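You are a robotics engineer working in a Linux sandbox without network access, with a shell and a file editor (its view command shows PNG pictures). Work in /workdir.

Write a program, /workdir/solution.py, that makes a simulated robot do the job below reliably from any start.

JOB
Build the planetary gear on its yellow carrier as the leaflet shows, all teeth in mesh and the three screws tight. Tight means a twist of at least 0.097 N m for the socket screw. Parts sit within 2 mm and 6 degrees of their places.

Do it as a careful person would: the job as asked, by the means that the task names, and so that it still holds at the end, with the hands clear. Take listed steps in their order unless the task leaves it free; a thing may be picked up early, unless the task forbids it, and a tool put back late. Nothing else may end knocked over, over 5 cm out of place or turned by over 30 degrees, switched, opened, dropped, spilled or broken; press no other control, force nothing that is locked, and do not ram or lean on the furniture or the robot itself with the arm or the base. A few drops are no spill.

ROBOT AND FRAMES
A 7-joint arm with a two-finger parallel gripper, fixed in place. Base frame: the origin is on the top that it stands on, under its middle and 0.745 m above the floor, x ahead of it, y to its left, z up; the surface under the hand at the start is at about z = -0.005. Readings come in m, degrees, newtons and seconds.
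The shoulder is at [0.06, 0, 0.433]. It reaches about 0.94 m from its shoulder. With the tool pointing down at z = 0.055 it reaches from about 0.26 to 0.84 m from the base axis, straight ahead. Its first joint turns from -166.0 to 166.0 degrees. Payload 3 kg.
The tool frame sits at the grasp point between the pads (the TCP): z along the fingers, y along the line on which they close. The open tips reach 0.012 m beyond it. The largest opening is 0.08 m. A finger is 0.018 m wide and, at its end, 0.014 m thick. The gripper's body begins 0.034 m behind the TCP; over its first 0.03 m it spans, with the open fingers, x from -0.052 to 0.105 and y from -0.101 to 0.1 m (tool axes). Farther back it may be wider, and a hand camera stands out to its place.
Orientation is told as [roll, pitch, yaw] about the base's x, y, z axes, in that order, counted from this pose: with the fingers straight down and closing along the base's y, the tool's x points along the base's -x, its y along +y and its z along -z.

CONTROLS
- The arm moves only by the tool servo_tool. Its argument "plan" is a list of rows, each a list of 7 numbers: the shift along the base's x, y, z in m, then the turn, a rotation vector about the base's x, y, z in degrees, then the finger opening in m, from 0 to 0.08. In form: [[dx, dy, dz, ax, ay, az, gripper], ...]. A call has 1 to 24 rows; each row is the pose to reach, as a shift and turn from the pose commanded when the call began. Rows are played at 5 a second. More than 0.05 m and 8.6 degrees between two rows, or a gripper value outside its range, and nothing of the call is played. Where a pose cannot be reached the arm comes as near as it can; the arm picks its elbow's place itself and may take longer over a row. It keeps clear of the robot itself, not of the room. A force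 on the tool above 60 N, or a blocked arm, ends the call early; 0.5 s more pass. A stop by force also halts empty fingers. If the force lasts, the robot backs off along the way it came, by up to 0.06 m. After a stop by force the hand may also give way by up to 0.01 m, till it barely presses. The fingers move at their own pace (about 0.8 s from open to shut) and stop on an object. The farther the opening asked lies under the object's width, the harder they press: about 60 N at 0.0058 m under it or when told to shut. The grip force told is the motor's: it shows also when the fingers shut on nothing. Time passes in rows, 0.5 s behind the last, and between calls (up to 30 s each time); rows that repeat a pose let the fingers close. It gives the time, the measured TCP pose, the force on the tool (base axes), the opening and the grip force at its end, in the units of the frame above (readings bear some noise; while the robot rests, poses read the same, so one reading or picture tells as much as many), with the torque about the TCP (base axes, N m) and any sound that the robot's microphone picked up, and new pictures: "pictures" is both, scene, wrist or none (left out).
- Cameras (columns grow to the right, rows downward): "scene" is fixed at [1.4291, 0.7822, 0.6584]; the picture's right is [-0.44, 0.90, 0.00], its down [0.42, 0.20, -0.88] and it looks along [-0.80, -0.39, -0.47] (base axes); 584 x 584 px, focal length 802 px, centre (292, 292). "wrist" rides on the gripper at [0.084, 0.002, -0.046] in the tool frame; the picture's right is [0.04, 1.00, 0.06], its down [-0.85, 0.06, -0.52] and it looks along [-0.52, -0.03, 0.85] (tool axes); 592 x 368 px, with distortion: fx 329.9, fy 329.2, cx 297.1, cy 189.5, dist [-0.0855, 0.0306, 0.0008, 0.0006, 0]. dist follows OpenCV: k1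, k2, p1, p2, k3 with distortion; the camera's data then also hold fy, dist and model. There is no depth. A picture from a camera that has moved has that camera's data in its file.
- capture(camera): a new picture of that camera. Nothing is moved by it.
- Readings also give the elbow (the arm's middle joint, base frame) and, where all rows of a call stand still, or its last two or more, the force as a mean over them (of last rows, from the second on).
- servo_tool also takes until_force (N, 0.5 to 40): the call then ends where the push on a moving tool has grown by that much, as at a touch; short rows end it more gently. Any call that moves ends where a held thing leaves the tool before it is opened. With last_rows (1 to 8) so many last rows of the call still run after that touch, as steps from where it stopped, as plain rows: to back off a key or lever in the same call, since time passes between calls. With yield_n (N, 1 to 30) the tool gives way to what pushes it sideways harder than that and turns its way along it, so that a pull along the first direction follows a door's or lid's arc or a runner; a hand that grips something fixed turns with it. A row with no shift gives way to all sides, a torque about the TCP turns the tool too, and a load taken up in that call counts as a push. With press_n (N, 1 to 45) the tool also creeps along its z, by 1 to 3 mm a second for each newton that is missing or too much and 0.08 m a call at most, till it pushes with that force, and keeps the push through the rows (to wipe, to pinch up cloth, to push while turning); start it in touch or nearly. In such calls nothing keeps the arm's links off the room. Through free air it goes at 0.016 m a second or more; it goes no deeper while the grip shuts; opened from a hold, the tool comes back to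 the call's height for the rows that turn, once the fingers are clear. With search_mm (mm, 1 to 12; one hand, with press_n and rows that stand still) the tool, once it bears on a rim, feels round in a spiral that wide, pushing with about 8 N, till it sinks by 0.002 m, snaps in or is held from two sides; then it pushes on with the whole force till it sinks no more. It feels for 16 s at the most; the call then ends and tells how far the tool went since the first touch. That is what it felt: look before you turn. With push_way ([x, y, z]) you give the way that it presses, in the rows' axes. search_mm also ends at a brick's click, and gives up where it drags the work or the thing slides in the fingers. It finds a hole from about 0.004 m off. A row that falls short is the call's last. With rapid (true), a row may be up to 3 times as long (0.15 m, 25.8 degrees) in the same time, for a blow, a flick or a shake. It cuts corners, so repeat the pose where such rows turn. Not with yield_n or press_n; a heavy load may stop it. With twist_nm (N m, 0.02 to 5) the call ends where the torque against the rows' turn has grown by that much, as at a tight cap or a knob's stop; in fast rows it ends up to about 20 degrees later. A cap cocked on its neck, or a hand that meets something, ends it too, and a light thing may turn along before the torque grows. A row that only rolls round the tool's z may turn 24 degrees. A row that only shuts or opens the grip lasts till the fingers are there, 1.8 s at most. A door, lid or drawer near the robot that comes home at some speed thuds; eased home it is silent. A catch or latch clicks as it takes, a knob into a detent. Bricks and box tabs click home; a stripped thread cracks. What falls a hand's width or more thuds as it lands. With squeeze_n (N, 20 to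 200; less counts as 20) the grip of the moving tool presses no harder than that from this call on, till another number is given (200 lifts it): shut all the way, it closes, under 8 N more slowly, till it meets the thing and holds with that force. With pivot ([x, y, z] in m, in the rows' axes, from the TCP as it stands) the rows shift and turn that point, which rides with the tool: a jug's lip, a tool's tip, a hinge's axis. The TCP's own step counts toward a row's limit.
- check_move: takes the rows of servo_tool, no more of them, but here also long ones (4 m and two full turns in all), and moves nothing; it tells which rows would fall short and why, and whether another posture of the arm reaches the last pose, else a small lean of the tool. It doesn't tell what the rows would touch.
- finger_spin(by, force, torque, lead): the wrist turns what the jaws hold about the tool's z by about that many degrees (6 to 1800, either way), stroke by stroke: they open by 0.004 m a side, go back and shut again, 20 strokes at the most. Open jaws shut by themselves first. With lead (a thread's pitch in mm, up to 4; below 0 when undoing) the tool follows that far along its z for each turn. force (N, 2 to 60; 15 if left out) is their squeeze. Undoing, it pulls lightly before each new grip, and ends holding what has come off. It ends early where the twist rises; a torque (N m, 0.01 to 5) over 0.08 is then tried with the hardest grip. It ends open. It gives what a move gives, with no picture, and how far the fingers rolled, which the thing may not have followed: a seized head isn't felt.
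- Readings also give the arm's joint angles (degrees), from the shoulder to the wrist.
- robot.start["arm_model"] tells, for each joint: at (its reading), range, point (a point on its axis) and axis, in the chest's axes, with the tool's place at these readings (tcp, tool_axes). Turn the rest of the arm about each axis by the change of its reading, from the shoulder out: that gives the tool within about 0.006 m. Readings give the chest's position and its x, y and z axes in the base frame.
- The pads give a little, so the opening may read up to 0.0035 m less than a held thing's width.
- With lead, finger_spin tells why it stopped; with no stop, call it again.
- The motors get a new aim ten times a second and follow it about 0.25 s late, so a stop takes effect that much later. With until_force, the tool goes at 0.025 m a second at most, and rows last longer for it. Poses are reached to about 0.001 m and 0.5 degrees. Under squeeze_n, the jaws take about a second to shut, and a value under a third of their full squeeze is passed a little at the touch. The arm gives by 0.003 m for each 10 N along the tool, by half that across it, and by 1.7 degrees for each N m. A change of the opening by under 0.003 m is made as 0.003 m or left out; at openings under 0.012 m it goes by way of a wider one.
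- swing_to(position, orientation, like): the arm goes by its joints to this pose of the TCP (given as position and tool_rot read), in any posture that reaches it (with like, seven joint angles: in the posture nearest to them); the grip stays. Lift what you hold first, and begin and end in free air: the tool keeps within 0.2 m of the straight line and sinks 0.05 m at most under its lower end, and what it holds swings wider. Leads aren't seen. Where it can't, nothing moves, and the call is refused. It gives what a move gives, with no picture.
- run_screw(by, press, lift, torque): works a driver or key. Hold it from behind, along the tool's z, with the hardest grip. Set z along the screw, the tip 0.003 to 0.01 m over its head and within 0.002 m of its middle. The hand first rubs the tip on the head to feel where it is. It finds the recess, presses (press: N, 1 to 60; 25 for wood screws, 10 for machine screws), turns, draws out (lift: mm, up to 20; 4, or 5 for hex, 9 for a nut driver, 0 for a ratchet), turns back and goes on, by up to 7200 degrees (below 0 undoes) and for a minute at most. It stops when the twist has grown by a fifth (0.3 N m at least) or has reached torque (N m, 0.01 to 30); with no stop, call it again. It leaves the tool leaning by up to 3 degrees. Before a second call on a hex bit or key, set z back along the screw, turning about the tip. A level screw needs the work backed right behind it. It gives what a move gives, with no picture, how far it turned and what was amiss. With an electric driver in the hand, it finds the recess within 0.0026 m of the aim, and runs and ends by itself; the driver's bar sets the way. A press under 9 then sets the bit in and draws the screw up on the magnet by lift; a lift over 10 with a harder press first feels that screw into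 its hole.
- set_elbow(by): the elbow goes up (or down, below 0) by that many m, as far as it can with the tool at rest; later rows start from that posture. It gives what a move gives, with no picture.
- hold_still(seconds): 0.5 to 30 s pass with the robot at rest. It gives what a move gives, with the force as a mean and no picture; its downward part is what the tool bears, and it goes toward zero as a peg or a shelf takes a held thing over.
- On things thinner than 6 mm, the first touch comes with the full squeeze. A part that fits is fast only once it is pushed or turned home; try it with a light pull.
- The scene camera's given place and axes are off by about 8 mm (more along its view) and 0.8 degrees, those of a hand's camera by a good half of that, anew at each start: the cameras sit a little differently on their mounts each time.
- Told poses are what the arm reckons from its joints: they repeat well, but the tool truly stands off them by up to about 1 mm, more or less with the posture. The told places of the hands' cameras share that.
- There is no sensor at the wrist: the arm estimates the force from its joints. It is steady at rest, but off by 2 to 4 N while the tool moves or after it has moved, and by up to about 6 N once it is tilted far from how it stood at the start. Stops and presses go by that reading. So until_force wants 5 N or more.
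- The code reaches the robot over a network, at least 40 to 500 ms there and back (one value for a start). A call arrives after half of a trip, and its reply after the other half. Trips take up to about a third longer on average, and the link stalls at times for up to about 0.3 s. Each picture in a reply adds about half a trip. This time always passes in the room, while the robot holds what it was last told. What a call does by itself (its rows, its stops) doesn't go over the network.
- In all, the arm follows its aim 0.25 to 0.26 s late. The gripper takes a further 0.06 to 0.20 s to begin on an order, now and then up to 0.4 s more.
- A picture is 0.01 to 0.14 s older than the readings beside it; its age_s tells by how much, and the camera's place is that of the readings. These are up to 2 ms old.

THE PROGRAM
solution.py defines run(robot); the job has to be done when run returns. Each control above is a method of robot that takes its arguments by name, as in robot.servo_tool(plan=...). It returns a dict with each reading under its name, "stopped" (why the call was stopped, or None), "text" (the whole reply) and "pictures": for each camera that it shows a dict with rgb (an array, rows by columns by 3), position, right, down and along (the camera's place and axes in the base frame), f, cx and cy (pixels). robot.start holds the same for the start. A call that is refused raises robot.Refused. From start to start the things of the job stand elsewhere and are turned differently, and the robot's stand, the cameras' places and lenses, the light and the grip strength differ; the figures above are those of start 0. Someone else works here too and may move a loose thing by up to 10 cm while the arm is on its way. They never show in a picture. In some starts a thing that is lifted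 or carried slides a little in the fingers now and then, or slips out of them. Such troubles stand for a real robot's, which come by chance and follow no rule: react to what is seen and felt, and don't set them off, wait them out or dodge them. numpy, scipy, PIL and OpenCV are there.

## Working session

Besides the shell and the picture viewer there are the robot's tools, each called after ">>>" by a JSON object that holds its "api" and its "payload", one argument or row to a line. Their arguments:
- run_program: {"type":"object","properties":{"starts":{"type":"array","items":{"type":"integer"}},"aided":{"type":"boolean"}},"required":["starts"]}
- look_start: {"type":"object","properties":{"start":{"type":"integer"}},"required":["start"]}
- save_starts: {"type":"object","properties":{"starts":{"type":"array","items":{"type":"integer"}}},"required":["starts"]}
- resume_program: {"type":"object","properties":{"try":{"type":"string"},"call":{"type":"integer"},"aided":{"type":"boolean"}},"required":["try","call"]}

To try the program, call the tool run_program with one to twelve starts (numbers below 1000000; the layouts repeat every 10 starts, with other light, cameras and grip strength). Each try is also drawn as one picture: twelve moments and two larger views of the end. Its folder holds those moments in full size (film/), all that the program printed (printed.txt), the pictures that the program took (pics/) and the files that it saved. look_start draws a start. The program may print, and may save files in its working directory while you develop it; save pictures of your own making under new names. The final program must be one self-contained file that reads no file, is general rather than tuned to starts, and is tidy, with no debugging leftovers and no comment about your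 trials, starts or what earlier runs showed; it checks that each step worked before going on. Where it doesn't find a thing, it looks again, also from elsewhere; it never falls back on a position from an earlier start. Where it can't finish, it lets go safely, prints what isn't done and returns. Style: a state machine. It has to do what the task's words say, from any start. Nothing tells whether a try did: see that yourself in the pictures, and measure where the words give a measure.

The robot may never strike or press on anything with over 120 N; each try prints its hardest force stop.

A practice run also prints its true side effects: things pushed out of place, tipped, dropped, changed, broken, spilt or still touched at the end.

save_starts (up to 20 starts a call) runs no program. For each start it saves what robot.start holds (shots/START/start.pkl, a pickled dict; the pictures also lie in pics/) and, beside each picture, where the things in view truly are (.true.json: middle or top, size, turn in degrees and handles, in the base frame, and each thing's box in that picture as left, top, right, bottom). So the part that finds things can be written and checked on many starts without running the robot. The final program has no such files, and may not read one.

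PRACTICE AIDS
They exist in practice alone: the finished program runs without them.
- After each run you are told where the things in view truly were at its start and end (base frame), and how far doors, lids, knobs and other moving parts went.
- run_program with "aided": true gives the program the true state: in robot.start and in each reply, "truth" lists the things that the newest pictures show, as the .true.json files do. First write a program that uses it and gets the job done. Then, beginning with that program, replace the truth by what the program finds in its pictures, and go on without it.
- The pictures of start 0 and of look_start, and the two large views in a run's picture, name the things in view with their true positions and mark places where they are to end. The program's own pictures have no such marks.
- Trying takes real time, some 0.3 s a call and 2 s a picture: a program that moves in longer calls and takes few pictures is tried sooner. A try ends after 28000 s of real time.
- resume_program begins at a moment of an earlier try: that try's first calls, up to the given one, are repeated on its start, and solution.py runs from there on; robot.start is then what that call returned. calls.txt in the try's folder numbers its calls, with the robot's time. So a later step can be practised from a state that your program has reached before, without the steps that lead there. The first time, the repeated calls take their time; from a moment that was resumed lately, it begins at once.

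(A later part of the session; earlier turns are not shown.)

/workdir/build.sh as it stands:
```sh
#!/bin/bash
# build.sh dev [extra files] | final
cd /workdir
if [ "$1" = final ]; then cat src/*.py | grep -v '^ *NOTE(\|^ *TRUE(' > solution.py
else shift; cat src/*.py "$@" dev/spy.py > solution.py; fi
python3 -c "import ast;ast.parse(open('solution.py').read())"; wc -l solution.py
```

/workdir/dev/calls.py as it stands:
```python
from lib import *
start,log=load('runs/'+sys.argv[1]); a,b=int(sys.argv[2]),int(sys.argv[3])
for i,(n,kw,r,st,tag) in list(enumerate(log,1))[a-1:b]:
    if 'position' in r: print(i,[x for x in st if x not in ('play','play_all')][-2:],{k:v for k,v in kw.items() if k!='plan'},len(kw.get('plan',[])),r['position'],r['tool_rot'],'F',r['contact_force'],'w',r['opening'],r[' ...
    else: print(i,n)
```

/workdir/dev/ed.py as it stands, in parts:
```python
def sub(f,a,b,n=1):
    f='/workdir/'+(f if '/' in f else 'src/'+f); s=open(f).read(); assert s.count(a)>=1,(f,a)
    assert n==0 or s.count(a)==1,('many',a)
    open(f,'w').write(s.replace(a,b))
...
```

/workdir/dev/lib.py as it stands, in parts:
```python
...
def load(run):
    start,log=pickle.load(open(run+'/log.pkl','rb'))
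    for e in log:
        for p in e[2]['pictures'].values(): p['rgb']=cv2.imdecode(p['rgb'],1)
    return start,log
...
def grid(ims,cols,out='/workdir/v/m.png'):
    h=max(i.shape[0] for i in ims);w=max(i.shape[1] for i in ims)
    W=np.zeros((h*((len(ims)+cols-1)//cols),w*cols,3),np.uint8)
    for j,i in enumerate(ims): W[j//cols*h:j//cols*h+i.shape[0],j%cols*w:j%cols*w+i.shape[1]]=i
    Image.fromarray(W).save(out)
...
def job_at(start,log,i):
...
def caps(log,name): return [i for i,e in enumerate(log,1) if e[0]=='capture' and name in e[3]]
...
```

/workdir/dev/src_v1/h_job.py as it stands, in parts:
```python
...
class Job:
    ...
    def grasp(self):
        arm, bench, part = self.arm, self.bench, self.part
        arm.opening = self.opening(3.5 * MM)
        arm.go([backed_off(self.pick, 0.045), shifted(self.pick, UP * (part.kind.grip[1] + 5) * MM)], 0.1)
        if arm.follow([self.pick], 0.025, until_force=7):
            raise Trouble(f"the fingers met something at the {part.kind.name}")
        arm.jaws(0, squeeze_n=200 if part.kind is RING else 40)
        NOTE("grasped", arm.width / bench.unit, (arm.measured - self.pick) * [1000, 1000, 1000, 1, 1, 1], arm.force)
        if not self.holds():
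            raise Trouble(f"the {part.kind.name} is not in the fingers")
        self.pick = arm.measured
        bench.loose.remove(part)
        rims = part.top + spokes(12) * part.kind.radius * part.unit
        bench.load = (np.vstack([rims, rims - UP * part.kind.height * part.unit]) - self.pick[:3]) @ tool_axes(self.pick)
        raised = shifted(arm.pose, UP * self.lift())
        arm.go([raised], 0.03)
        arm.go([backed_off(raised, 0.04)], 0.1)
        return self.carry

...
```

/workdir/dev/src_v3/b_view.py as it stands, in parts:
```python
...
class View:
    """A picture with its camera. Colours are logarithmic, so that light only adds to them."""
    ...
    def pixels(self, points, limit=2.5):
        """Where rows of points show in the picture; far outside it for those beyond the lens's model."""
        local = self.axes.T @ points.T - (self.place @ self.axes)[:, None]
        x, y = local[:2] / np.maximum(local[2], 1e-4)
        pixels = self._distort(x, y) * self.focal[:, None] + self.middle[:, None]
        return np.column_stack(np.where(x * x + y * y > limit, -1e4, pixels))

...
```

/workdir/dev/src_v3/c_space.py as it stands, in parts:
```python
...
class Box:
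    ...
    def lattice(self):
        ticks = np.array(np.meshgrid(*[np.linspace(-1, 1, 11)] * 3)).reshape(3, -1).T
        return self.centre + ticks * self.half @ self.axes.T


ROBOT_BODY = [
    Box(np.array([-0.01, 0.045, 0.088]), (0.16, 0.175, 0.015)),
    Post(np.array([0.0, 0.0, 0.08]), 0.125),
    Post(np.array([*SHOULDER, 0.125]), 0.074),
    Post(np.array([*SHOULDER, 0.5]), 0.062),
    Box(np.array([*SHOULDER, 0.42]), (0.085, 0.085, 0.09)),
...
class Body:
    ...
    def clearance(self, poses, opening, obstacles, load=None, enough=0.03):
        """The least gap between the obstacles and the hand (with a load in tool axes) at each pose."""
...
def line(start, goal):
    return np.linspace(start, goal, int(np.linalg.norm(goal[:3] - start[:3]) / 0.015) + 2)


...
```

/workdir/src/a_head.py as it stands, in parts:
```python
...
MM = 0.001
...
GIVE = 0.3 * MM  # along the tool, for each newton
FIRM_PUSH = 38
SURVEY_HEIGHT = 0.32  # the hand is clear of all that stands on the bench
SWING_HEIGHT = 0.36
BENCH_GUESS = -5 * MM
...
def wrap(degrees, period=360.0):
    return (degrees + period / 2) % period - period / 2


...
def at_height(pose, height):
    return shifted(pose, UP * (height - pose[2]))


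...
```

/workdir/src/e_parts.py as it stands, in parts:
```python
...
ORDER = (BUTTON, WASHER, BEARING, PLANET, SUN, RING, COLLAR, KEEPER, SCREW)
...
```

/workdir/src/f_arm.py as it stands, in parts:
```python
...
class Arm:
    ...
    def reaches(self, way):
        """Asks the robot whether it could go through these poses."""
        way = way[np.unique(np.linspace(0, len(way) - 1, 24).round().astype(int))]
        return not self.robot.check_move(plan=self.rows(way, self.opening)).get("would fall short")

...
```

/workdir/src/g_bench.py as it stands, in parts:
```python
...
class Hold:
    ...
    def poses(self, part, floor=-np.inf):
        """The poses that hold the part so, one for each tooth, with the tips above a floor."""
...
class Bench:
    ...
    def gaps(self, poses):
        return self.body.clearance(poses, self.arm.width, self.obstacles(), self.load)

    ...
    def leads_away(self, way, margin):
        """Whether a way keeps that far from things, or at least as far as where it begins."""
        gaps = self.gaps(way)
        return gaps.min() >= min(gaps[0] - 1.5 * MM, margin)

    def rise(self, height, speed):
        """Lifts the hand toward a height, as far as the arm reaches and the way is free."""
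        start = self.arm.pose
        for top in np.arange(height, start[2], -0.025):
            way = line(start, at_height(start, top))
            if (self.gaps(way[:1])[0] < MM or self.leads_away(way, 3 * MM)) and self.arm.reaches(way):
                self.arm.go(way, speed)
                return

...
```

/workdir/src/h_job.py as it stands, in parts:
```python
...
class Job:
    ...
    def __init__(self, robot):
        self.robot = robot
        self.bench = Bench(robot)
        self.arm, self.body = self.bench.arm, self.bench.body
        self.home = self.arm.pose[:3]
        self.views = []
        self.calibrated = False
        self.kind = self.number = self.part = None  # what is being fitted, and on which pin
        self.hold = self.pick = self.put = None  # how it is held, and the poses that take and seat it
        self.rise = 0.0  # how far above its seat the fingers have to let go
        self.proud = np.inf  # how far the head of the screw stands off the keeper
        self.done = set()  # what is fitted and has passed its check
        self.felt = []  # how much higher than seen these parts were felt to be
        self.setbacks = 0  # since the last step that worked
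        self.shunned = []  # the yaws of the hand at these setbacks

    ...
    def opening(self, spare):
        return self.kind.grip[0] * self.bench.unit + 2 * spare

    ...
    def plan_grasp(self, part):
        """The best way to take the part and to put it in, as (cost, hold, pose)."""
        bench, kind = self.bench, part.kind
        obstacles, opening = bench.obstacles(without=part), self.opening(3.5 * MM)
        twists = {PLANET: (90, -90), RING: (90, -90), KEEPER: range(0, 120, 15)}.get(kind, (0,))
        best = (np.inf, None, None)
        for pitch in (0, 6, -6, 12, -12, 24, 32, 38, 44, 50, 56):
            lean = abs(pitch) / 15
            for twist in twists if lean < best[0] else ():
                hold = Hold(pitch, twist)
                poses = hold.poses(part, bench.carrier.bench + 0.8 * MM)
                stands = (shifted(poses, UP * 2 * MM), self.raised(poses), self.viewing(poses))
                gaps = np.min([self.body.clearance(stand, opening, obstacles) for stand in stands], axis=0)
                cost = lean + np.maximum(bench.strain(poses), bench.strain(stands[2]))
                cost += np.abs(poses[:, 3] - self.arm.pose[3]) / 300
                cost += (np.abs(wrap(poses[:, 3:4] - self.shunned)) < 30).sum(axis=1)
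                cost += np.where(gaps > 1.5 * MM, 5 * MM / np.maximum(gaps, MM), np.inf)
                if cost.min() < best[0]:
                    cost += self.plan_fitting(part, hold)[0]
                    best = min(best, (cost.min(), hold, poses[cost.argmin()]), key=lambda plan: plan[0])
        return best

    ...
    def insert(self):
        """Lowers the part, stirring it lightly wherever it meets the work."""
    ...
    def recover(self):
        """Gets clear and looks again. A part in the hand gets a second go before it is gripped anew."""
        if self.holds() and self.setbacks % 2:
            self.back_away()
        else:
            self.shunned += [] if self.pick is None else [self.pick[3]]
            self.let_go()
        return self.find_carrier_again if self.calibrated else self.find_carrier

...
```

```bash
cd /workdir && python3 dev/sm.py 031_start56 | cut -c1-1800; python3 dev/calls.py 031_start56 330 332 | cut -c1-200;  python3 dev/calls.py 031_start56 1124 1127 | cut -c1-200; python3 dev/calls.py 038_start71 436 440 | cut -c1-200; ls runs/031_start56
```

```text
## 031_start56 Not done, because no socket screw is found: 1 x socket screw not tight
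[73]button0 p12 !!84 the thrust button is not in the fingers sync0.3 sync2.7 swing | [319]bearing1 !332 go stopped in row 4: the held thing left the tool; the commanded pose is {} !!332 a move ended early (stopped in row 4: the held thing left the tool; the commanded pose is now the meas | [415]bearing2 p-12 i27.7 i-0.7 seat-0.1 | [588]ring0 p6 i30.9 i10.8 seat0.1,0.1,0.3 | [701]collar2 p-12 i9.5 i-0.7 seat0.2 | [769]screw0 z-2.5,a0.9,s0.8 p-12 i1.0 k0.0 p6.1 p0.2 t2x0:-6.5 | [851]screw1 z-2.5,a1.0,s1.0 p32 i0.1 k0.1 p6.1 p0.1 sync1.7 sync1.7 sync2.1 t7x1:-20.0 | [970]screw2 z-2.7,a1.0,s0.8 p-12 car(-20.4,6.3,12.1) i11.6 i11.6 i11.6 i11.6 i11.3 !!997 the socket screw does not go in sync5.0 car(-3.4,-1.7,-1.8) i11.5 i11.4 i11.4 i11.4 i11.4 !!1017 the socket screw does not go in sync2.5 car(-1.7,3.3,-0.4) | [1052]screw2 z-3.3,a1.0,s0.8 p24 swing p24 i11.3 i11.2 i11.2 i11.2 i11.1 !!1102 the socket screw does not go in sync4.1 car(-2.5,-2.1,-1.4) i11.0 i10.9 i10.9 i10.9 i11.1 !!1122 the socket screw does not go in sync4.1 !1127 go stopped in row 4: the held thing left the tool; the commanded pose is {'heard': 'thud'} !!1127 a move ended early (stopped in row 4: the held thing left the tool; the commanded pose is now the meas car(-3.4,-1.7,-2.1) | [1156]screw2 z-4.3,a0.7,s0.3 !!1162 the socket screw is not where it was | [1222]screw2 !!1222 no socket screw is found
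330 ['grasp', 'shut'] {'squeeze_n': 40} 6 [0.3349, -0.1423, 0.0212] [0.2, -0.2, -18.0] F [0.3, 1.9, 1.1] w 0.016 37.0 
331 ['grasp', 'go'] {} 5 [0.3351, -0.1425, 0.0372] [0.2, -0.2, -18.0] F [-1.1, 0.5, -1.4] w 0.016 37.4 
332 ['grasp', 'go'] {} 5 [0.3347, -0.1425, 0.0877] [0.2, -0.1, -18.0] F [0.1, 1.0, -0.8] w 0.0 38.5 row 4: the he
1124 ['rise', 'go'] {} 10 [0.4904, 0.1003, 0.1706] [0.2, 23.9, 60.8] F [0.6, 1.9, -2.5] w 0.008 39.9 
1125 ['rise', 'go'] {} 3 [0.4925, 0.0978, 0.1742] [0.2, 23.9, 60.8] F [-0.8, 1.7, -1.6] w 0.008 39.6 
1126 check_move
1127 ['travel', 'go'] {} 22 [0.5454, 0.128, 0.1589] [0.2, 24.3, 34.1] F [0.7, 0.6, -0.7] w 0.0 23.4 row 4: the he
436 ['feel', 'probe'] {'until_force': 7} 22 [0.1523, -0.15, 0.079] [0.2, 23.9, -86.1] F [0.3, -0.6, 1.3] w 0.0239 0.0 
437 ['feel', 'probe'] {'until_force': 7} 13 [0.1522, -0.1506, 0.0537] [0.1, 23.9, -86.2] F [-0.6, -0.8, 0.2] w 0.0239 0.0 
438 ['grasp', 'shut'] {'squeeze_n': 40} 6 [0.1522, -0.1506, 0.0537] [0.1, 23.9, -86.2] F [-0.5, -0.7, 0.7] w 0.0161 36.0 
439 ['grasp', 'go'] {} 5 [0.1524, -0.1498, 0.0699] [0.1, 23.9, -86.1] F [-1.1, -0.5, -2.7] w 0.0161 35.8 
440 ['grasp', 'go'] {} 6 [0.1543, -0.1791, 0.1304] [0.0, 24.0, -85.7] F [-0.3, 0.9, 0.5] w 0.0 32.4 row 5: the he
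calls.txt
film
film.png
log.pkl
notes.txt
pics
printed.txt
solution.py
```

```bash
cd /workdir && python3 - <<'EOF'
import sys; sys.path.insert(0,'dev')
from ed import *
sub('h_job.py',"""                cost += (np.abs(wrap(poses[:, 3:4] - self.shunned)) < 30).sum(axis=1)
""","""                cost += np.minimum(4, (BODY_GAP - self.body.clearance(poses, opening, ROBOT_BODY, None, BODY_GAP)) / MM)
                for failed in self.shunned:
                    cost += 1.0 * (np.abs(wrap(poses[:, 3] - failed[3])) < 30) + (abs(pitch - failed[4]) < 8)
""")
sub('h_job.py',"self.shunned = []  # the yaws of the hand at these setbacks","self.shunned = []  # the grips at these setbacks")
sub('h_job.py',"[self.pick[3]]\n","[self.pick]\n")
sub('a_head.py',"FIRM_PUSH = 38\n","FIRM_PUSH = 38\nBODY_GAP = 13 * MM  # the robot may refuse to bring its hand nearer to itself\n")
sub('g_bench.py','''as far as the arm reaches and the way is free."""
        start = self.arm.pose
        for top in np.arange(height, start[2], -0.025):
            way = line(start, at_height(start, top))
            if (self.gaps(way[:1])[0] < MM or self.leads_away(way, 3 * MM)) and self.arm.reaches(way):
''','''as far as the way is free and no joint comes to its end."""
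        start = self.arm.pose
        for top in np.arange(height, start[2], -0.025):
            way, beyond = (line(start, at_height(start, end)) for end in (top, top + 0.02))
            if (self.gaps(way[:1])[0] < MM or self.leads_away(way, 3 * MM)) and self.arm.reaches(beyond):
''')
EOF
cat > dev/p53.py <<'EOF'
from lib import *
import time
def NOTE(*a): pass
for run in sys.argv[1:]:
    start,log=load('runs/'+run)
    i=caps(log,'look_at_part')[0]
    j=job_at(start,log,i); b=j.bench; out=[]
    for k in ORDER:
        for n,p in enumerate([p for p in b.loose if p.kind is k]):
            j.kind,j.number=k,n
            if np.hypot(*p.top[:2])<.3:
                c,h,pose=j.plan_grasp(p)
                out.append(f"{k.name[-7:]} {p.top[:2].round(2)} c{c:.1f} p{h and h.pitch} y{pose[3] if h else 0:.0f} g{b.body.clearance(pose[None],j.opening(.0035),ROBOT_BODY)[0]*1000 if h else 0:.0f}")
            b.loose.remove(p); b.fitted.append((k,n))
    print(run,' | '.join(out))
EOF
python3 dev/p53.py 038_start53 038_start71 038_start78
```

```text
038_start53 bearing [ 0.29 -0.02] c2.6 p-12 y144 g30 | bearing [0.29 0.02] c2.4 p-12 y168 g30 | et gear [ 0.23 -0.03] c4.0 p-12 y210 g20 | et gear [0.24 0.02] c3.6 p32 y30 g21 | et gear [0.26 0.08] c2.4 p-12 y162 g30 |  collar [0.17 0.03] c5.6 p50 y12 g13 |  collar [ 0.17 -0.02] c5.5 p56 y-6 g14 |  collar [0.18 0.09] c6.1 p50 y12 g19
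038_start71 et gear [ 0.   -0.29] c1.4 p0 y-102 g30 | et gear [ 0.05 -0.25] c1.8 p12 y-66 g22 | un gear [ 0.15 -0.16] c3.1 p24 y-90 g15 |  collar [-0.  -0.2] c3.4 p-12 y108 g27 |  collar [-0.04 -0.25] c2.1 p-6 y42 g26
038_start78  button [0.29 0.04] c4.8 p-6 y162 g30 | un gear [0.25 0.11] c2.3 p-12 y150 g30
```

```bash
cd /workdir && ./build.sh dev && awk 'length>120 && !/NOTE\(/' src/*.py | wc -l
```

```text
1831 solution.py
0
```

>>> {"api": "run_program", "payload": {
  "starts": [80,81,82,83,84,85,86,87,88,89]
}}

```text
start 80: the program ran to its end; ended at 2215 s after 1127 calls; force stops 0; side effects: none; picture: runs/040_start80/film.png
truly, at the start (base frame, m): thrust washer middle [0.55, 0.44, 0.015], turned 28.0 degrees; thrust washer middle [0.554, 0.387, 0.015], turned -168.0 degrees; thrust washer middle [0.56, 0.333, 0.015], turned 165.0 degrees; needle bearing middle [0.615, 0.455, 0.014], turned 150.0 degrees; needle bearing middle [0.617, 0.409, 0.014], turned 81.0 degrees; needle bearing middle [0.624, 0.326, 0.014], turned -177.0 degrees; planet gear middle [0.661, 0.455, 0.014], turned -62.0 degrees; planet gear middle [0.68, 0.4, 0.014], turned -21.0 degrees; planet gear middle [0.667, 0.339, 0.014], turned 128.0 degrees; spacer collar middle [0.736, 0.46, 0.017], turned -174.0 degrees; spacer collar middle [0.742, 0.407, 0.017], turned -89.0 degrees; spacer collar middle [0.747, 0.353, 0.017], turned 156.0 degrees; thrust button middle [0.577, 0.197, -0.001], turned -170.0 degrees; sun gear middle [0.663, 0.203, 0.028], turned 165.0 degrees; ring gear middle [0.216, 0.34, 0.008], turned -161.0 degrees; keeper plate middle [0.225, 0.187, 0.007], turned -178.0 degrees
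truly, at the end (base frame, m): planet gear middle [0.449, 0.222, 0.031], turned -68.0 degrees; planet gear middle [0.402, 0.261, 0.031], turned -23.0 degrees; planet gear middle [0.459, 0.283, 0.031], turned 122.0 degrees; spacer collar middle [0.459, 0.283, 0.046], turned 34.0 degrees; spacer collar middle [0.449, 0.222, 0.046], turned 154.0 degrees; sun gear middle [0.437, 0.255, 0.053], turned 171.0 degrees; ring gear middle [0.438, 0.256, 0.029], turned -176.0 degrees; keeper plate middle [0.44, 0.247, 0.062], turned -159.0 degrees; socket screw middle [0.449, 0.222, 0.055], turned -50.0 degrees; socket screw middle [0.459, 0.283, 0.055], turned 157.0 degrees; socket screw middle [0.401, 0.261, 0.055], turned -105.0 degrees; planet carrier middle [0.436, 0.255, 0.025], turned -159.0 degrees; leaflet middle [0.445, -0.02, 0.121], turned 159.0 degrees; gear parts board middle [0.648, 0.397, 0.005], turned -174.0 degrees; hex key middle [0.037, 0.293, 0.061], turned -159.0 degrees; key block middle [0.014, 0.352, 0.021], turned -159.0 degrees

start 81: the program ran to its end; ended at 2371 s after 1394 calls; force stops 0; side effects: none; picture: runs/040_start81/film.png
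truly, at the start (base frame, m): thrust washer middle [0.051, -0.421, 0.017], turned 143.0 degrees; thrust washer middle [0.092, -0.377, 0.017], turned 112.0 degrees; thrust washer middle [0.134, -0.335, 0.017], turned -43.0 degrees; needle bearing middle [0.015, -0.362, 0.016], turned -164.0 degrees; needle bearing middle [0.036, -0.321, 0.016], turned 141.0 degrees; needle bearing middle [0.075, -0.297, 0.016], turned 110.0 degrees; planet gear middle [-0.025, -0.342, 0.016], turned -81.0 degrees; planet gear middle [0.003, -0.29, 0.016], turned 54.0 degrees; planet gear middle [0.052, -0.25, 0.016], turned -155.0 degrees; spacer collar middle [-0.085, -0.289, 0.019], turned -44.0 degrees; spacer collar middle [-0.043, -0.246, 0.019], turned -169.0 degrees; spacer collar middle [-0.001, -0.203, 0.019], turned -44.0 degrees; thrust button middle [0.242, -0.279, 0.0], turned -68.0 degrees; sun gear middle [0.153, -0.153, 0.028], turned 4.0 degrees; ring gear middle [0.378, -0.633, 0.008], turned -56.0 degrees; keeper plate middle [0.435, -0.439, 0.007], turned -46.0 degrees
truly, at the end (base frame, m): planet gear middle [0.282, -0.418, 0.031], turned -102.0 degrees; planet gear middle [0.224, -0.431, 0.031], turned 65.0 degrees; planet gear middle [0.264, -0.476, 0.031], turned -151.0 degrees; spacer collar middle [0.283, -0.418, 0.046], turned -43.0 degrees; spacer collar middle [0.224, -0.431, 0.046], turned 179.0 degrees; spacer collar middle [0.264, -0.475, 0.046], turned -44.0 degrees; sun gear middle [0.257, -0.442, 0.053], turned 14.0 degrees; ring gear middle [0.256, -0.442, 0.029], turned 29.0 degrees; keeper plate middle [0.263, -0.436, 0.062], turned -48.0 degrees; socket screw middle [0.224, -0.43, 0.054], turned 140.0 degrees; socket screw middle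 [0.316, -0.501, 0.0], turned 175.0 degrees; socket screw middle [0.283, -0.418, 0.054], turned 58.0 degrees; planet carrier middle [0.257, -0.441, 0.025], turned -48.0 degrees; hex key middle [0.539, -0.608, 0.06], turned -30.0 degrees; key block middle [0.508, -0.661, 0.022], turned -30.0 degrees
Not done, because no socket screw is found: 1 x socket screw not tight

start 82: the program ran to its end; ended at 2100 s after 1001 calls; force stops 0; side effects: none; picture: runs/040_start82/film.png
truly, at the start (base frame, m): thrust washer middle [0.429, 0.231, 0.01], turned 89.0 degrees; thrust washer middle [0.371, 0.233, 0.01], turned -104.0 degrees; thrust washer middle [0.313, 0.233, 0.01], turned 67.0 degrees; needle bearing middle [0.422, 0.153, 0.01], turned -175.0 degrees; needle bearing middle [0.39, 0.176, 0.01], turned 172.0 degrees; needle bearing middle [0.305, 0.166, 0.01], turned 38.0 degrees; planet gear middle [0.436, 0.105, 0.01], turned -90.0 degrees; planet gear middle [0.368, 0.109, 0.01], turned -102.0 degrees; planet gear middle [0.31, 0.111, 0.01], turned -135.0 degrees; spacer collar middle [0.423, 0.046, 0.012], turned 88.0 degrees; spacer collar middle [0.366, 0.048, 0.012], turned 150.0 degrees; spacer collar middle [0.309, 0.05, 0.012], turned -11.0 degrees; thrust button middle [0.232, 0.253, -0.005], turned 111.0 degrees; sun gear middle [0.207, 0.13, 0.023], turned 44.0 degrees; ring gear middle [0.399, 0.577, 0.003], turned 93.0 degrees; keeper plate middle [0.225, 0.595, 0.002], turned 68.0 degrees
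truly, at the end (base frame, m): thrust washer middle [0.306, 0.465, 0.014], turned -121.0 degrees; planet gear middle [0.337, 0.413, 0.026], turned -77.0 degrees; planet gear middle [0.306, 0.465, 0.026], turned -100.0 degrees; planet gear middle [0.276, 0.412, 0.026], turned -52.0 degrees; spacer collar middle [0.337, 0.413, 0.041], turned 72.0 degrees; spacer collar middle [0.306, 0.465, 0.041], turned 139.0 degrees; spacer collar middle [0.276, 0.412, 0.041], turned 32.0 degrees; sun gear middle [0.306, 0.43, 0.048], turned 60.0 degrees; ring gear middle [0.306, 0.43, 0.024], turned 27.0 degrees; keeper plate middle [0.299, 0.425, 0.057], turned 121.0 degrees; socket screw middle [0.337, 0.413, 0.049], turned 168.0 degrees; socket screw middle [0.276, 0.412, 0.049], turned -138.0 degrees; socket screw middle [0.306, 0.465, 0.049], turned -130.0 degrees; planet carrier middle [0.306, 0.43, 0.02], turned 121.0 degrees; leaflet middle [0.012, 0.504, 0.116], turned 97.0 degrees; gear parts board middle [0.369, 0.14, 0.001], turned 88.0 degrees

start 83: the program ran to its end; ended at 1996 s after 1054 calls; force stops 0; side effects: none; picture: runs/040_start83/film.png
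truly, at the start (base frame, m): thrust washer middle [0.36, -0.05, 0.017], turned -4.0 degrees; thrust washer middle [0.368, 0.003, 0.017], turned -12.0 degrees; thrust washer middle [0.375, 0.057, 0.017], turned 1.0 degrees; needle bearing middle [0.291, -0.022, 0.015], turned 55.0 degrees; needle bearing middle [0.292, 0.023, 0.015], turned -69.0 degrees; needle bearing middle [0.3, 0.067, 0.015], turned 163.0 degrees; planet gear middle [0.231, -0.032, 0.015], turned -164.0 degrees; planet gear middle [0.239, 0.022, 0.015], turned 3.0 degrees; planet gear middle [0.261, 0.082, 0.015], turned -157.0 degrees; spacer collar middle [0.166, -0.023, 0.018], turned -8.0 degrees; spacer collar middle [0.174, 0.031, 0.018], turned -64.0 degrees; spacer collar middle [0.181, 0.084, 0.018], turned -8.0 degrees; thrust button middle [0.347, 0.152, 0.0], turned 32.0 degrees; sun gear middle [0.235, 0.204, 0.025], turned -5.0 degrees; ring gear middle [0.715, 0.057, 0.007], turned 6.0 degrees; keeper plate middle [0.716, 0.2, 0.006], turned -9.0 degrees
truly, at the end (base frame, m): planet gear middle [0.49, 0.068, 0.028], turned -145.0 degrees; planet gear middle [0.532, 0.103, 0.028], turned 22.0 degrees; planet gear middle [0.541, 0.05, 0.028], turned -146.0 degrees; spacer collar middle [0.532, 0.104, 0.041], turned 32.0 degrees; spacer collar middle [0.49, 0.069, 0.041], turned 162.0 degrees; spacer collar middle [0.542, 0.05, 0.041], turned -40.0 degrees; sun gear middle [0.522, 0.074, 0.047], turned 9.0 degrees; ring gear middle [0.522, 0.074, 0.026], turned 32.0 degrees; keeper plate middle [0.524, 0.082, 0.055], turned -20.0 degrees; socket screw middle [0.541, 0.05, 0.049], turned -33.0 degrees; socket screw middle [0.532, 0.104, 0.049], turned 28.0 degrees; socket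 screw middle [0.49, 0.069, 0.049], turned -67.0 degrees; planet carrier middle [0.521, 0.074, 0.022], turned -20.0 degrees; gear parts board middle [0.271, 0.017, 0.007], turned -8.0 degrees; leaflet middle [0.379, 0.406, 0.135], turned 20.0 degrees; hex key middle [0.887, 0.225, 0.054], turned 1.0 degrees

start 84: the program ran to its end; ended at 1946 s after 1139 calls; force stops 0; side effects: none; picture: runs/040_start84/film.png
truly, at the start (base frame, m): thrust washer middle [0.434, 0.046, 0.015], turned -127.0 degrees; thrust washer middle [0.392, 0.08, 0.015], turned 46.0 degrees; thrust washer middle [0.351, 0.114, 0.015], turned 81.0 degrees; needle bearing middle [0.401, 0.018, 0.014], turned 70.0 degrees; needle bearing middle [0.364, 0.021, 0.014], turned 128.0 degrees; needle bearing middle [0.311, 0.086, 0.014], turned -155.0 degrees; planet gear middle [0.363, -0.037, 0.014], turned -116.0 degrees; planet gear middle [0.325, 0.003, 0.014], turned 134.0 degrees; planet gear middle [0.275, 0.022, 0.014], turned 133.0 degrees; spacer collar middle [0.321, -0.093, 0.017], turned -57.0 degrees; spacer collar middle [0.279, -0.059, 0.017], turned 51.0 degrees; spacer collar middle [0.237, -0.024, 0.017], turned 51.0 degrees; thrust button middle [0.297, 0.264, -0.001], turned 58.0 degrees; sun gear middle [0.374, 0.208, 0.025], turned 26.0 degrees; ring gear middle [0.715, 0.387, 0.007], turned 54.0 degrees; keeper plate middle [0.599, 0.468, 0.006], turned 68.0 degrees
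truly, at the end (base frame, m): planet gear middle [0.49, 0.318, 0.028], turned -145.0 degrees; planet gear middle [0.443, 0.347, 0.028], turned 145.0 degrees; planet gear middle [0.442, 0.293, 0.028], turned 142.0 degrees; spacer collar middle [0.49, 0.318, 0.041], turned -17.0 degrees; spacer collar middle [0.444, 0.347, 0.041], turned 13.0 degrees; spacer collar middle [0.441, 0.292, 0.041], turned -11.0 degrees; sun gear middle [0.459, 0.32, 0.047], turned 27.0 degrees; ring gear middle [0.458, 0.319, 0.026], turned 80.0 degrees; keeper plate middle [0.455, 0.326, 0.056], turned 28.0 degrees; socket screw middle [0.441, 0.292, 0.049], turned 175.0 degrees; socket screw middle [0.443, 0.347, 0.049], turned -131.0 degrees; socket screw middle [0.49, 0.318, 0.049], turned -140.0 degrees; planet carrier middle [0.458, 0.319, 0.022], turned 28.0 degrees; leaflet middle [0.298, 0.502, 0.118], turned 47.0 degrees; gear parts board middle [0.336, 0.011, 0.006], turned 51.0 degrees; hex key middle [0.588, 0.613, 0.054], turned 59.0 degrees

start 85: the program ran to its end; ended at 2341 s after 1113 calls; force stops 0; side effects: none; picture: runs/040_start85/film.png
truly, at the start (base frame, m): thrust washer middle [0.397, -0.219, 0.013], turned -9.0 degrees; thrust washer middle [0.398, -0.16, 0.013], turned -166.0 degrees; thrust washer middle [0.399, -0.1, 0.013], turned 173.0 degrees; needle bearing middle [0.35, -0.21, 0.012], turned -30.0 degrees; needle bearing middle [0.338, -0.173, 0.012], turned -38.0 degrees; needle bearing middle [0.333, -0.126, 0.012], turned 160.0 degrees; planet gear middle [0.269, -0.229, 0.012], turned -52.0 degrees; planet gear middle [0.287, -0.151, 0.012], turned -112.0 degrees; planet gear middle [0.275, -0.09, 0.012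], turned -83.0 degrees; spacer collar middle [0.2, -0.216, 0.015], turned -1.0 degrees; spacer collar middle [0.201, -0.157, 0.015], turned 168.0 degrees; spacer collar middle [0.201, -0.097, 0.015], turned -174.0 degrees; thrust button middle [0.351, -0.029, -0.002], turned 12.0 degrees; sun gear middle [0.239, -0.004, 0.024], turned -13.0 degrees; ring gear middle [0.744, -0.183, 0.006], turned -8.0 degrees; keeper plate middle [0.739, -0.014, 0.005], turned -36.0 degrees
truly, at the end (base frame, m): thrust washer middle [0.546, -0.058, 0.015], turned -29.0 degrees; planet gear middle [0.599, -0.071, 0.027], turned -80.0 degrees; planet gear middle [0.546, -0.057, 0.027], turned -115.0 degrees; planet gear middle [0.562, -0.111, 0.027], turned -153.0 degrees; spacer collar middle [0.6, -0.071, 0.04], turned 51.0 degrees; spacer collar middle [0.546, -0.057, 0.04], turned -157.0 degrees; spacer collar middle [0.561, -0.111, 0.04], turned 160.0 degrees; sun gear middle [0.568, -0.081, 0.047], turned -8.0 degrees; ring gear middle [0.568, -0.081, 0.025], turned -46.0 degrees; keeper plate middle [0.576, -0.078, 0.055], turned -74.0 degrees; socket screw middle [0.6, -0.07, 0.049], turned -172.0 degrees; socket screw middle [0.545, -0.057, 0.049], turned -23.0 degrees; socket screw middle [0.561, -0.111, 0.049], turned 41.0 degrees; planet carrier middle [0.569, -0.08, 0.021], turned 47.0 degrees; gear parts board middle [0.299, -0.158, 0.004], turned -1.0 degrees; leaflet middle [0.433, 0.197, 0.122], turned 14.0 degrees

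start 86: the program ran to its end; ended at 2358 s after 1219 calls; force stops 0; side effects: none; picture: runs/040_start86/film.png
truly, at the start (base frame, m): thrust washer middle [0.411, -0.13, 0.014], turned -149.0 degrees; thrust washer middle [0.37, -0.083, 0.014], turned 47.0 degrees; thrust washer middle [0.329, -0.035, 0.014], turned -156.0 degrees; needle bearing middle [0.379, -0.173, 0.012], turned -171.0 degrees; needle bearing middle [0.335, -0.142, 0.012], turned -140.0 degrees; needle bearing middle [0.271, -0.057, 0.012], turned -137.0 degrees; planet gear middle [0.32, -0.218, 0.012], turned -60.0 degrees; planet gear middle [0.27, -0.163, 0.012], turned 165.0 degrees; planet gear middle [0.235, -0.108, 0.012], turned -11.0 degrees; spacer collar middle [0.272, -0.252, 0.016], turned 41.0 degrees; spacer collar middle [0.231, -0.204, 0.016], turned 80.0 degrees; spacer collar middle [0.19, -0.157, 0.016], turned 41.0 degrees; thrust button middle [0.283, 0.06, -0.002], turned 36.0 degrees; sun gear middle [0.427, -0.032, 0.023], turned 40.0 degrees; ring gear middle [0.722, 0.157, 0.005], turned 18.0 degrees; keeper plate middle [0.558, 0.315, 0.004], turned 45.0 degrees
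truly, at the end (base frame, m): planet gear middle [0.567, 0.114, 0.026], turned -89.0 degrees; planet gear middle [0.53, 0.154, 0.026], turned 150.0 degrees; planet gear middle [0.514, 0.102, 0.026], turned 7.0 degrees; spacer collar middle [0.567, 0.114, 0.039], turned 18.0 degrees; spacer collar middle [0.529, 0.154, 0.039], turned 51.0 degrees; spacer collar middle [0.513, 0.101, 0.039], turned 36.0 degrees; sun gear middle [0.537, 0.124, 0.046], turned 43.0 degrees; ring gear middle [0.537, 0.124, 0.024], turned 39.0 degrees; keeper plate middle [0.535, 0.131, 0.054], turned 13.0 degrees; socket screw middle [0.567, 0.114, 0.047], turned -166.0 degrees; socket screw middle [0.529, 0.154, 0.047], turned 143.0 degrees; socket screw middle [0.513, 0.101, 0.047], turned -150.0 degrees; planet carrier middle [0.537, 0.123, 0.02], turned 13.0 degrees; leaflet middle [0.367, 0.389, 0.131], turned 44.0 degrees; gear parts board middle [0.3, -0.144, 0.004], turned 41.0 degrees; hex key middle [0.712, 0.402, 0.052], turned 49.0 degrees

start 87: the program ran to its end; ended at 1810 s after 981 calls; force stops 0; side effects: none; picture: runs/040_start87/film.png
truly, at the start (base frame, m): thrust washer middle [0.536, 0.384, 0.013], turned -21.0 degrees; thrust washer middle [0.543, 0.322, 0.013], turned -3.0 degrees; thrust washer middle [0.551, 0.261, 0.013], turned -155.0 degrees; needle bearing middle [0.596, 0.372, 0.012], turned 162.0 degrees; needle bearing middle [0.603, 0.341, 0.012], turned -102.0 degrees; needle bearing middle [0.6, 0.282, 0.012], turned -35.0 degrees; planet gear middle [0.659, 0.399, 0.012], turned -38.0 degrees; planet gear middle [0.667, 0.338, 0.012], turned -55.0 degrees; planet gear middle [0.657, 0.265, 0.012], turned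 85.0 degrees; spacer collar middle [0.721, 0.407, 0.015], turned -173.0 degrees; spacer collar middle [0.729, 0.345, 0.015], turned -173.0 degrees; spacer collar middle [0.736, 0.284, 0.015], turned -173.0 degrees; thrust button middle [0.507, 0.174, -0.003], turned -161.0 degrees; sun gear middle [0.643, 0.175, 0.025], turned 175.0 degrees; ring gear middle [0.158, 0.294, 0.005], turned 149.0 degrees; keeper plate middle [0.181, 0.149, 0.004], turned -165.0 degrees
truly, at the end (base frame, m): planet gear middle [0.291, 0.28, 0.028], turned -97.0 degrees; planet gear middle [0.348, 0.299, 0.028], turned -73.0 degrees; planet gear middle [0.336, 0.241, 0.028], turned 98.0 degrees; spacer collar middle [0.29, 0.28, 0.043], turned 176.0 degrees; spacer collar middle [0.347, 0.3, 0.043], turned 175.0 degrees; spacer collar middle [0.336, 0.24, 0.043], turned -173.0 degrees; sun gear middle [0.325, 0.273, 0.05], turned 170.0 degrees; ring gear middle [0.326, 0.273, 0.026], turned 130.0 degrees; keeper plate middle [0.327, 0.265, 0.059], turned -161.0 degrees; socket screw middle [0.336, 0.24, 0.051], turned -96.0 degrees; socket screw middle [0.347, 0.3, 0.051], turned 82.0 degrees; socket screw middle [0.29, 0.28, 0.051], turned 159.0 degrees; planet carrier middle [0.325, 0.273, 0.022], turned -161.0 degrees; hex key middle [0.008, 0.244, 0.057], turned -175.0 degrees; key block middle [0.003, 0.306, 0.019], turned -175.0 degrees; leaflet middle [0.444, -0.051, 0.129], turned 175.0 degrees

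start 88: the program ran to its end; ended at 1284 s after 742 calls; force stops 0; side effects: none; picture: runs/040_start88/film.png
truly, at the start (base frame, m): thrust washer middle [0.485, -0.094, 0.01], turned 48.0 degrees; thrust washer middle [0.436, -0.063, 0.01], turned 45.0 degrees; thrust washer middle [0.386, -0.031, 0.01], turned 57.0 degrees; needle bearing middle [0.457, -0.158, 0.01], turned 86.0 degrees; needle bearing middle [0.395, -0.108, 0.01], turned 130.0 degrees; needle bearing middle [0.34, -0.073, 0.01], turned -56.0 degrees; planet gear middle [0.422, -0.192, 0.01], turned -141.0 degrees; planet gear middle [0.371, -0.152, 0.01], turned -101.0 degrees; planet gear middle [0.329, -0.119, 0.01], turned 103.0 degrees; spacer collar middle [0.392, -0.241, 0.012], turned 58.0 degrees; spacer collar middle [0.342, -0.209, 0.012], turned -15.0 degrees; spacer collar middle [0.292, -0.178, 0.012], turned 58.0 degrees; thrust button middle [0.293, 0.041, -0.004], turned 55.0 degrees; sun gear middle [0.248, 0.112, 0.022], turned 17.0 degrees; ring gear middle [0.638, 0.198, 0.003], turned 49.0 degrees; keeper plate middle [0.414, 0.253, 0.002], turned 52.0 degrees
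truly, at the end (base frame, m): thrust washer middle [0.449, 0.121, 0.013], turned 36.0 degrees; thrust washer middle [0.469, 0.068, 0.013], turned 42.0 degrees; planet gear middle [0.505, 0.111, 0.025], turned -124.0 degrees; planet gear middle [0.449, 0.121, 0.025], turned -123.0 degrees; planet gear middle [0.47, 0.068, 0.025], turned 92.0 degrees; spacer collar middle [0.392, -0.241, 0.012], turned 58.0 degrees; spacer collar middle [0.342, -0.209, 0.012], turned -15.0 degrees; spacer collar middle [0.292, -0.178, 0.012], turned 58.0 degrees; sun gear middle [0.149, 0.112, 0.022], turned 16.0 degrees; ring gear middle [0.638, 0.198, 0.003], turned 49.0 degrees; keeper plate middle [0.414, 0.253, 0.002], turned 52.0 degrees; leaflet middle [0.289, 0.395, 0.123], turned 54.0 degrees; planet carrier middle [0.475, 0.1, 0.019], turned 50.0 degrees; gear parts board middle [0.389, -0.136, 0.001], turned 58.0 degrees
Not done, because no way to grip a sun gear is found: 1 x sun gear not fitted; 1 x ring gear not fitted; 3 x spacer collar not fitted; 1 x keeper plate not fitted; 3 x socket screw not tight

start 89: the program ran to its end; ended at 1940 s after 1110 calls; force stops 0; side effects: none; picture: runs/040_start89/film.png
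truly, at the start (base frame, m): thrust washer middle [0.391, 0.188, 0.019], turned 53.0 degrees; thrust washer middle [0.347, 0.226, 0.019], turned -128.0 degrees; thrust washer middle [0.304, 0.263, 0.019], turned -113.0 degrees; needle bearing middle [0.358, 0.126, 0.017], turned -151.0 degrees; needle bearing middle [0.314, 0.18, 0.017], turned 115.0 degrees; needle bearing middle [0.263, 0.19, 0.017], turned -139.0 degrees; planet gear middle [0.319, 0.1, 0.017], turned 149.0 degrees; planet gear middle [0.264, 0.127, 0.017], turned 11.0 degrees; planet gear middle [0.22, 0.164, 0.017], turned 36.0 degrees; spacer collar middle [0.266, 0.04, 0.021], turned 50.0 degrees; spacer collar middle [0.222, 0.077, 0.021], turned 50.0 degrees; spacer collar middle [0.178, 0.114, 0.021], turned 50.0 degrees; thrust button middle [0.191, 0.317, 0.001], turned 28.0 degrees; ring gear middle [0.627, 0.433, 0.009], turned 57.0 degrees; keeper plate middle [0.481, 0.575, 0.008], turned 74.0 degrees; socket screw middle [0.689, 0.565, 0.015], turned 8.0 degrees
truly, at the end (base frame, m): thrust washer middle [0.452, 0.374, 0.018], turned 49.0 degrees; thrust washer middle [0.426, 0.423, 0.018], turned -134.0 degrees; planet gear middle [0.451, 0.375, 0.03], turned 139.0 degrees; planet gear middle [0.426, 0.423, 0.03], turned -8.0 degrees; planet gear middle [0.397, 0.377, 0.03], turned 38.0 degrees; spacer collar middle [0.452, 0.374, 0.043], turned 41.0 degrees; spacer collar middle [0.426, 0.423, 0.043], turned 107.0 degrees; spacer collar middle [0.397, 0.376, 0.043], turned -136.0 degrees; sun gear middle [0.425, 0.391, 0.049], turned 27.0 degrees; ring gear middle [0.425, 0.393, 0.028], turned 84.0 degrees; keeper plate middle [0.425, 0.399, 0.057], turned -3.0 degrees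; socket screw middle [0.451, 0.374, 0.051], turned -134.0 degrees; socket screw middle [0.426, 0.423, 0.051], turned 164.0 degrees; socket screw middle [0.396, 0.376, 0.051], turned -177.0 degrees; planet carrier middle [0.425, 0.391, 0.024], turned -3.0 degrees; gear parts board middle [0.285, 0.151, 0.009], turned 50.0 degrees
```

```bash
cd /workdir; python3 dev/sm.py 040 | sed 's/a move ended early (stopped in row//; s/the commanded pose is[^|!]*//g; s/z-[0-9.]*,a[0-9.]*,s[0-9.]* \(p-*[0-9]* \)*i[-0-9.]* k[-0-9.]* p[0-9.]* p[-0-9.]* //g' | cut -c1-1300
```

```text
## 040_start80 
[354]planet1 !368 go stopped in row 4: the held thing left the tool; !!368  4: the held thing left the tool; | [446]planet2 !460 go stopped in row 4: the held thing left the tool; !!460 a move ended early (stopped in row 4: the held thing left the tool; | [535]sun0 !548 go stopped in row 4: the held thing left the tool; !!548 a move ended early (stopped in row 4: the held thing left the tool; | [703]collar1 p-12 i2.4 i2.3 i2.3 i2.3 i2.3 pushed(0.5,0.1,-0.5) seat0.7 | [1009]screw2 swing p-12 i1.1 k0.7 p6.3 p0.4 t13x0:0.0
## 040_start81 Not done, because no socket screw is found: 1 x socket screw not tight
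[150]washer1 !166 go stopped in row 5: the held thing left the tool; !!166  5: the held thing left the tool; | [710]screw0 swing p38 i0.5 k0.5 p6.0 p0.3 t13x0:0.0 | [828]screw1 p32 !843 go stopped in row 17: the held thing left the tool; !!843 a move ended early (stopped in row 17: the held thing left the tool; | [907]screw1 swing p44 i-0.1 k0.6 p6.0 p0.1 t11x1:0.0 | [1026]screw2 !!1026 no socket screw is found | [1087]screw2 !!1087 no socket screw is found | [1147]screw2 !!1147 no socket screw is found | [1207]screw2 !!1207 no socket screw is found | [1268]screw2 !!1268 no socket screw is found | [1329]screw2 !!1329 no socket screw is found | [1391]screw2 !!1391 no socket screw is found
## 040_start82 
[251]bearing1 i33.3 i0.7 seat0.4 | [425]sun0 swing p32 i0.3 seat-0.2 | [795]screw1 swing p44 i-0.8 k0.3 p5.2 p0.2 t11x0:0.0
## 040_start83 
[180]washer2 i32.6 i0.5 seat0.4 | [284]bearing2 p12 !!295 the needle bearing is not in the fingers E0.14/0.4 | [567]collar0 p38 !579 go {'out of reach, approached as far as the arm can': "row 4 (row 4: the arm would meet the robot' !!579 a pose is out of reach swing i0.6 seat1.3 | [624]collar1 swing swing p56 i-0.8 seat0.4 | [665]collar2 p56 i11.2 i0.9 seat0.6 | [737]screw0 swing p32 i0.5 k0.3 p5.5 p0.1 t11x0:0.0 | [932]screw2 p50 swing i0.2 k0.3 p5.5 p0.3 t14x0:0.0
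## 040_start84 
[566]collar2 p-12 E0.13/0.3 swing swing swing swing !!603 no free way is found swing swing swing swing swing swing swing swing !!633 no free way is found swing swing swing swing swing | [854]screw1 t16x0:0.5 | [959]screw2 swing p44 swing p44 swing i0.7 k-0.1 p5.4 p0.8 t21x1:0.0
## 040_start85 
[283]bearing2 i24.1 i24.0 i24.0 i24.0 i23.8 pushed(1.1,0.2,-5.7) seat0.6 | [459]ring0 p38 p38 sync1.3 i22.9 i22.3 i7.2 seat0.7,0.8,0.6 | [547]collar1 p-12 swing swing swing swing !!585 no free way is found swing swing swing swing swing swing swing swing !!612 no free way is found swing swing swing swing swing
## 040_start86 
[74]button0 p12 !87 go stopped in row 3: the held thing left the tool; !!87  3: the held thing left the tool; | [140]button0 p-12 swing swing swing swing !!181 no free way is found swing | [456]bearing2 z-11.1,a1.0,s0.1 !!462 the needle bearing is not where it was !464 go {'out of reach, approached as far as the arm can': 'row 6 (row 6: joint 4 at its end (1 is at t !!464 a pose is out of reach | [511]bearing2 i20.5 i0.1 seat-0.3 | [617]planet2 p-12 i3.2 i3.2 i3.2 i3.1 i3.1 pushed(2.3,1.0,-6.5) seat0.0 | [978]screw1 swing z-8.3,a1.0,s0.4 p-12 z6.4,a1.0,s0.9 p-12 i1.3 k0.0 p5.8 p0.5 t16x0:0.0
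## 040_start87 
[859]screw2 swing p-12 i0.9 k0.6 p6.1 p0.3 t14x1:0.0
## 040_start88 Not done, because no way to grip a sun gear is found: 1 x sun gear not fitted; 1 x ring gear not fitted; 3 x spacer collar not fitted; 1 x keeper plat
[72]button0 p-6 !82 probe {'out of reach, approached as far as the arm can': "row 7 (row 7: the arm would meet the rob !!82 a pose is out of reach | [483]sun0 !!483 no way to grip a sun gear is found | [525]sun0 !!525 no way to grip a sun gear is found | [567]sun0 !!567 no way to grip a sun gear is found | [609]sun0 !!609 no way to grip a sun gear is found | [653]sun0 !!653 no way to grip a sun gear is found | [696]sun0 !!696 no way to grip a sun gear is found | [739]sun0 !!739 no way to grip a sun gear is found
## 040_start89 
[213]bearing0 i29.1 i-0.1 seat0.0 | [248]bearing1 z1.3,a1.0,s0.1 !!254 the needle bearing is not where it was | [551]collar0 p12 !566 go stopped in row 5: the held thing left the tool; !!566  5: the held thing left the tool; | [604]collar0 z-8.1,a1.0,s0.9 i0.5 seat0.6 | [676]collar2 p32 i11.5 i1.0 seat0.5 | [847]screw1 swing p50 swing swing swing i-1.1 k0.4 p5.0 p-0.1 t10x1:0.0 | [976]screw2 z-5.4,a1.0,s0.4 !!982 no way to grip the socket screw is found | [1009]screw2 t15x0:0.0
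```

```bash
cd /workdir && cat > dev/v88.py <<'EOF'
from lib import *
start,log=load('runs/040_start88'); p=np.array([0.149,0.112,0.03]); ims=[]; c=[]
for i in caps(log,'find_parts'):
    if 483<i<530:
        v=View(log[i-1][2]['pictures']['wrist']); q=v.pixels(p[None])[0] if hasattr(v,'pixels') else None
        if q is not None and 40<q[0]<550 and 30<q[1]<330: c.append((np.linalg.norm(v.place-p),i))
print(sorted(c))
for _,i in sorted(c)[:2]:
    pic=log[i-1][2]['pictures']['wrist']; v=View(pic); im=pic['rgb'].copy()
    for q in v.pixels(ROBOT_BODY[0].lattice()[ROBOT_BODY[0].lattice()[:,2]>0.1]):
        if np.isfinite(q).all() and abs(q).max()<2000: cv2.circle(im,tuple(q.astype(int).tolist()),1,(255,0,0),-1)
    ims.append(im)
grid(ims,2)
EOF
sed -n 1,136p src/b_view.py; python3 dev/v88.py
```

```text
# ---------------------------------------------------------------------------- pictures

class View:
    """A picture with its camera. Colours are logarithmic, so that light only adds to them."""

    def __init__(self, picture):
        self.told_place = np.array(picture["position"], dtype=float)
        axes = np.array([picture["right"], picture["down"], picture["along"]]).T
        self.told_axes = Rotation.from_matrix(axes).as_matrix()
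        self.place, self.axes = self.told_place, self.told_axes
        self.focal = np.array([picture["f"], picture.get("fy", picture["f"])])
        self.middle = np.array([picture["cx"], picture["cy"]]) - 0.5
        self.dist = np.array(picture.get("dist", np.zeros(5)), dtype=float)
        smooth = cv2.GaussianBlur(np.asarray(picture["rgb"], dtype=np.float32), (0, 0), 0.6)
        self.image = np.log(smooth + 12)
        self.cast = np.zeros(3, dtype=np.float32)

    def remount(self, mount):
        """Corrects the told camera by a shift and a turn in its own axes."""
        self.place = self.told_place + self.told_axes @ mount[:3]
        self.axes = self.told_axes @ Rotation.from_rotvec(mount[3:]).as_matrix()

    def blank(self, corners):
        """Takes out the pixels that a convex body hides."""
        pixels = self.pixels(corners, limit=9.0)
        pixels = pixels[pixels[:, 0] > -9000]
        if len(pixels) > 2:
            mask = np.zeros(self.image.shape[:2], np.uint8)
            cv2.fillConvexPoly(mask, cv2.convexHull(pixels.astype(np.int32)), 1)
            self.image[mask > 0] = np.nan

    def _distort(self, x, y):
        k1, k2, p1, p2, k3 = self.dist
        r2 = x * x + y * y
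        gain = 1 + r2 * (k1 + r2 * (k2 + r2 * k3)) + 2 * (p1 * y + p2 * x)
        return x * gain + p2 * r2, y * gain + p1 * r2

    def pixels(self, points, limit=2.5):
        """Where rows of points show in the picture; far outside it for those beyond the lens's model."""
        local = self.axes.T @ points.T - (self.place @ self.axes)[:, None]
        x, y = local[:2] / np.maximum(local[2], 1e-4)
        pixels = self._distort(x, y) * self.focal[:, None] + self.middle[:, None]
        return np.column_stack(np.where(x * x + y * y > limit, -1e4, pixels))

    def to_height(self, points, height):
        """Slides points along their lines of sight to another height."""
        sight = points - self.place
        return self.place + sight * (height - self.place[2]) / sight[..., 2:]

    def colours(self, points):
        """The colour seen at each point; NaN where it is out of view."""
        flat = points.reshape(-1, 3)
        seen = np.empty(flat.shape, np.float32)
        for first in range(0, len(flat), BATCH):
            pixels = self.pixels(flat[first:first + BATCH]).astype(np.float32)[None]
            seen[first:first + BATCH] = cv2.remap(self.image, pixels, None, cv2.INTER_LINEAR, borderValue=(np.nan,) * 3)
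        return (seen - self.cast).reshape(points.shape)

    def grain(self, point):
        """The size of a pixel at that point."""
        return np.linalg.norm(point - self.place) / self.focal[0]


class Plan:
    """A picture redrawn from above, on the level plane through a point."""

    def __init__(self, view, centre, reach, step):
        ticks = np.arange(-reach, reach + step / 2, step)
        self.points = np.stack(np.broadcast_arrays(centre[0] + ticks, centre[1] + ticks[:, None], centre[2]), axis=-1)
        self.colours = view.colours(self.points)
        self.step = step

    def around(self, layer, radius, count):
        """For every cell, the layer's values at so many places on a circle round it."""
        layer = np.ascontiguousarray(layer, dtype=np.float32)
        flags = cv2.INTER_LINEAR | cv2.WARP_INVERSE_MAP
        return np.array([cv2.warpAffine(layer, np.array([[1, 0, x], [0, 1, y]]), layer.shape,
                                        flags=flags, borderValue=np.nan)
                         for x, y, _ in spokes(count) * radius / self.step])

    def peaks(self, score, least, spacing, most):
        """The best local maxima of a score, as (value, point)."""
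        score = np.nan_to_num(score, nan=-9.0)
        tops = ndimage.maximum_filter(score, 2 * int(spacing / self.step) + 1)
        chosen = (score == tops) & (score > least)
        order = np.argsort(-score[chosen])[:most]
        return list(zip(score[chosen][order], self.points[chosen][order]))


def yellowness(colours):
    return np.minimum(colours[..., 0], colours[..., 1]) - colours[..., 2]


def mixed(change, mix):
    """A change of colour along a mix of red, green and blue, or the best of several; with no mix, its size."""
    return np.linalg.norm(change, axis=-1) if mix is None else (change @ np.atleast_2d(mix).T).max(axis=-1)


def share(contrast, enough):
    """How far a contrast is there all round (first axis), from 0 to 1."""
    return np.clip(np.nan_to_num(contrast) / enough, -0.5, 1).mean(axis=0)


def trace_circle(view, centre, radius, slack, mix, count):
    """Edge points near a level circle. A mix of colours rises outward there."""
    step = min(view.grain(centre) / 3, slack / 4)
    offsets = np.arange(-slack, slack + step / 2, step)
    ways = spokes(count)
    profile = np.exp(view.colours(centre + ways[:, None] * (radius + offsets)[:, None]))
    slope = ndimage.gaussian_filter1d(profile, 1.5, axis=1, order=1, mode="nearest")
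    slope = mixed(slope, mix)
    seen = np.isfinite(slope).all(axis=1)
    slope = np.nan_to_num(slope)
    best = slope.argmax(axis=1)
    inner = np.clip(best, 1, len(offsets) - 2)
    before, top, after = (slope[np.arange(count), inner + k] for k in (-1, 0, 1))
    fine = 0.5 * (after - before) / np.maximum(2 * top - before - after, 1e-6)
    good = seen & (best == inner) & (top * view.grain(centre) / step > 1.5)
    return (centre + ways * (radius + offsets[inner] + fine * step)[:, None])[good]


def fit_circle(points, centre, radius):
    """Middle, radius and scatter of the level circle through most of the points."""
    guess = np.array([centre[0], centre[1], radius])
    weight = np.ones(len(points))
    for _ in range(8):
        distance = apart(points, guess)
        slopes = np.column_stack([(points[:, :2] - guess[:2]) / distance[:, None], np.ones(len(points))])
        miss = distance - guess[2]
        change = np.linalg.lstsq(slopes * weight[:, None], miss * weight, rcond=1e-3)[0]
        guess += change
        miss = np.abs(miss - slopes @ change)
        weight = 1 / np.hypot(1, miss / (1.5 * np.median(miss) + 0.03 * MM))
    return np.array([guess[0], guess[1], centre[2]]), guess[2], np.median(miss)
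[(0.29085737054439587, 525), (0.41404098830912867, 498), (0.4635827757801189, 501)]
```

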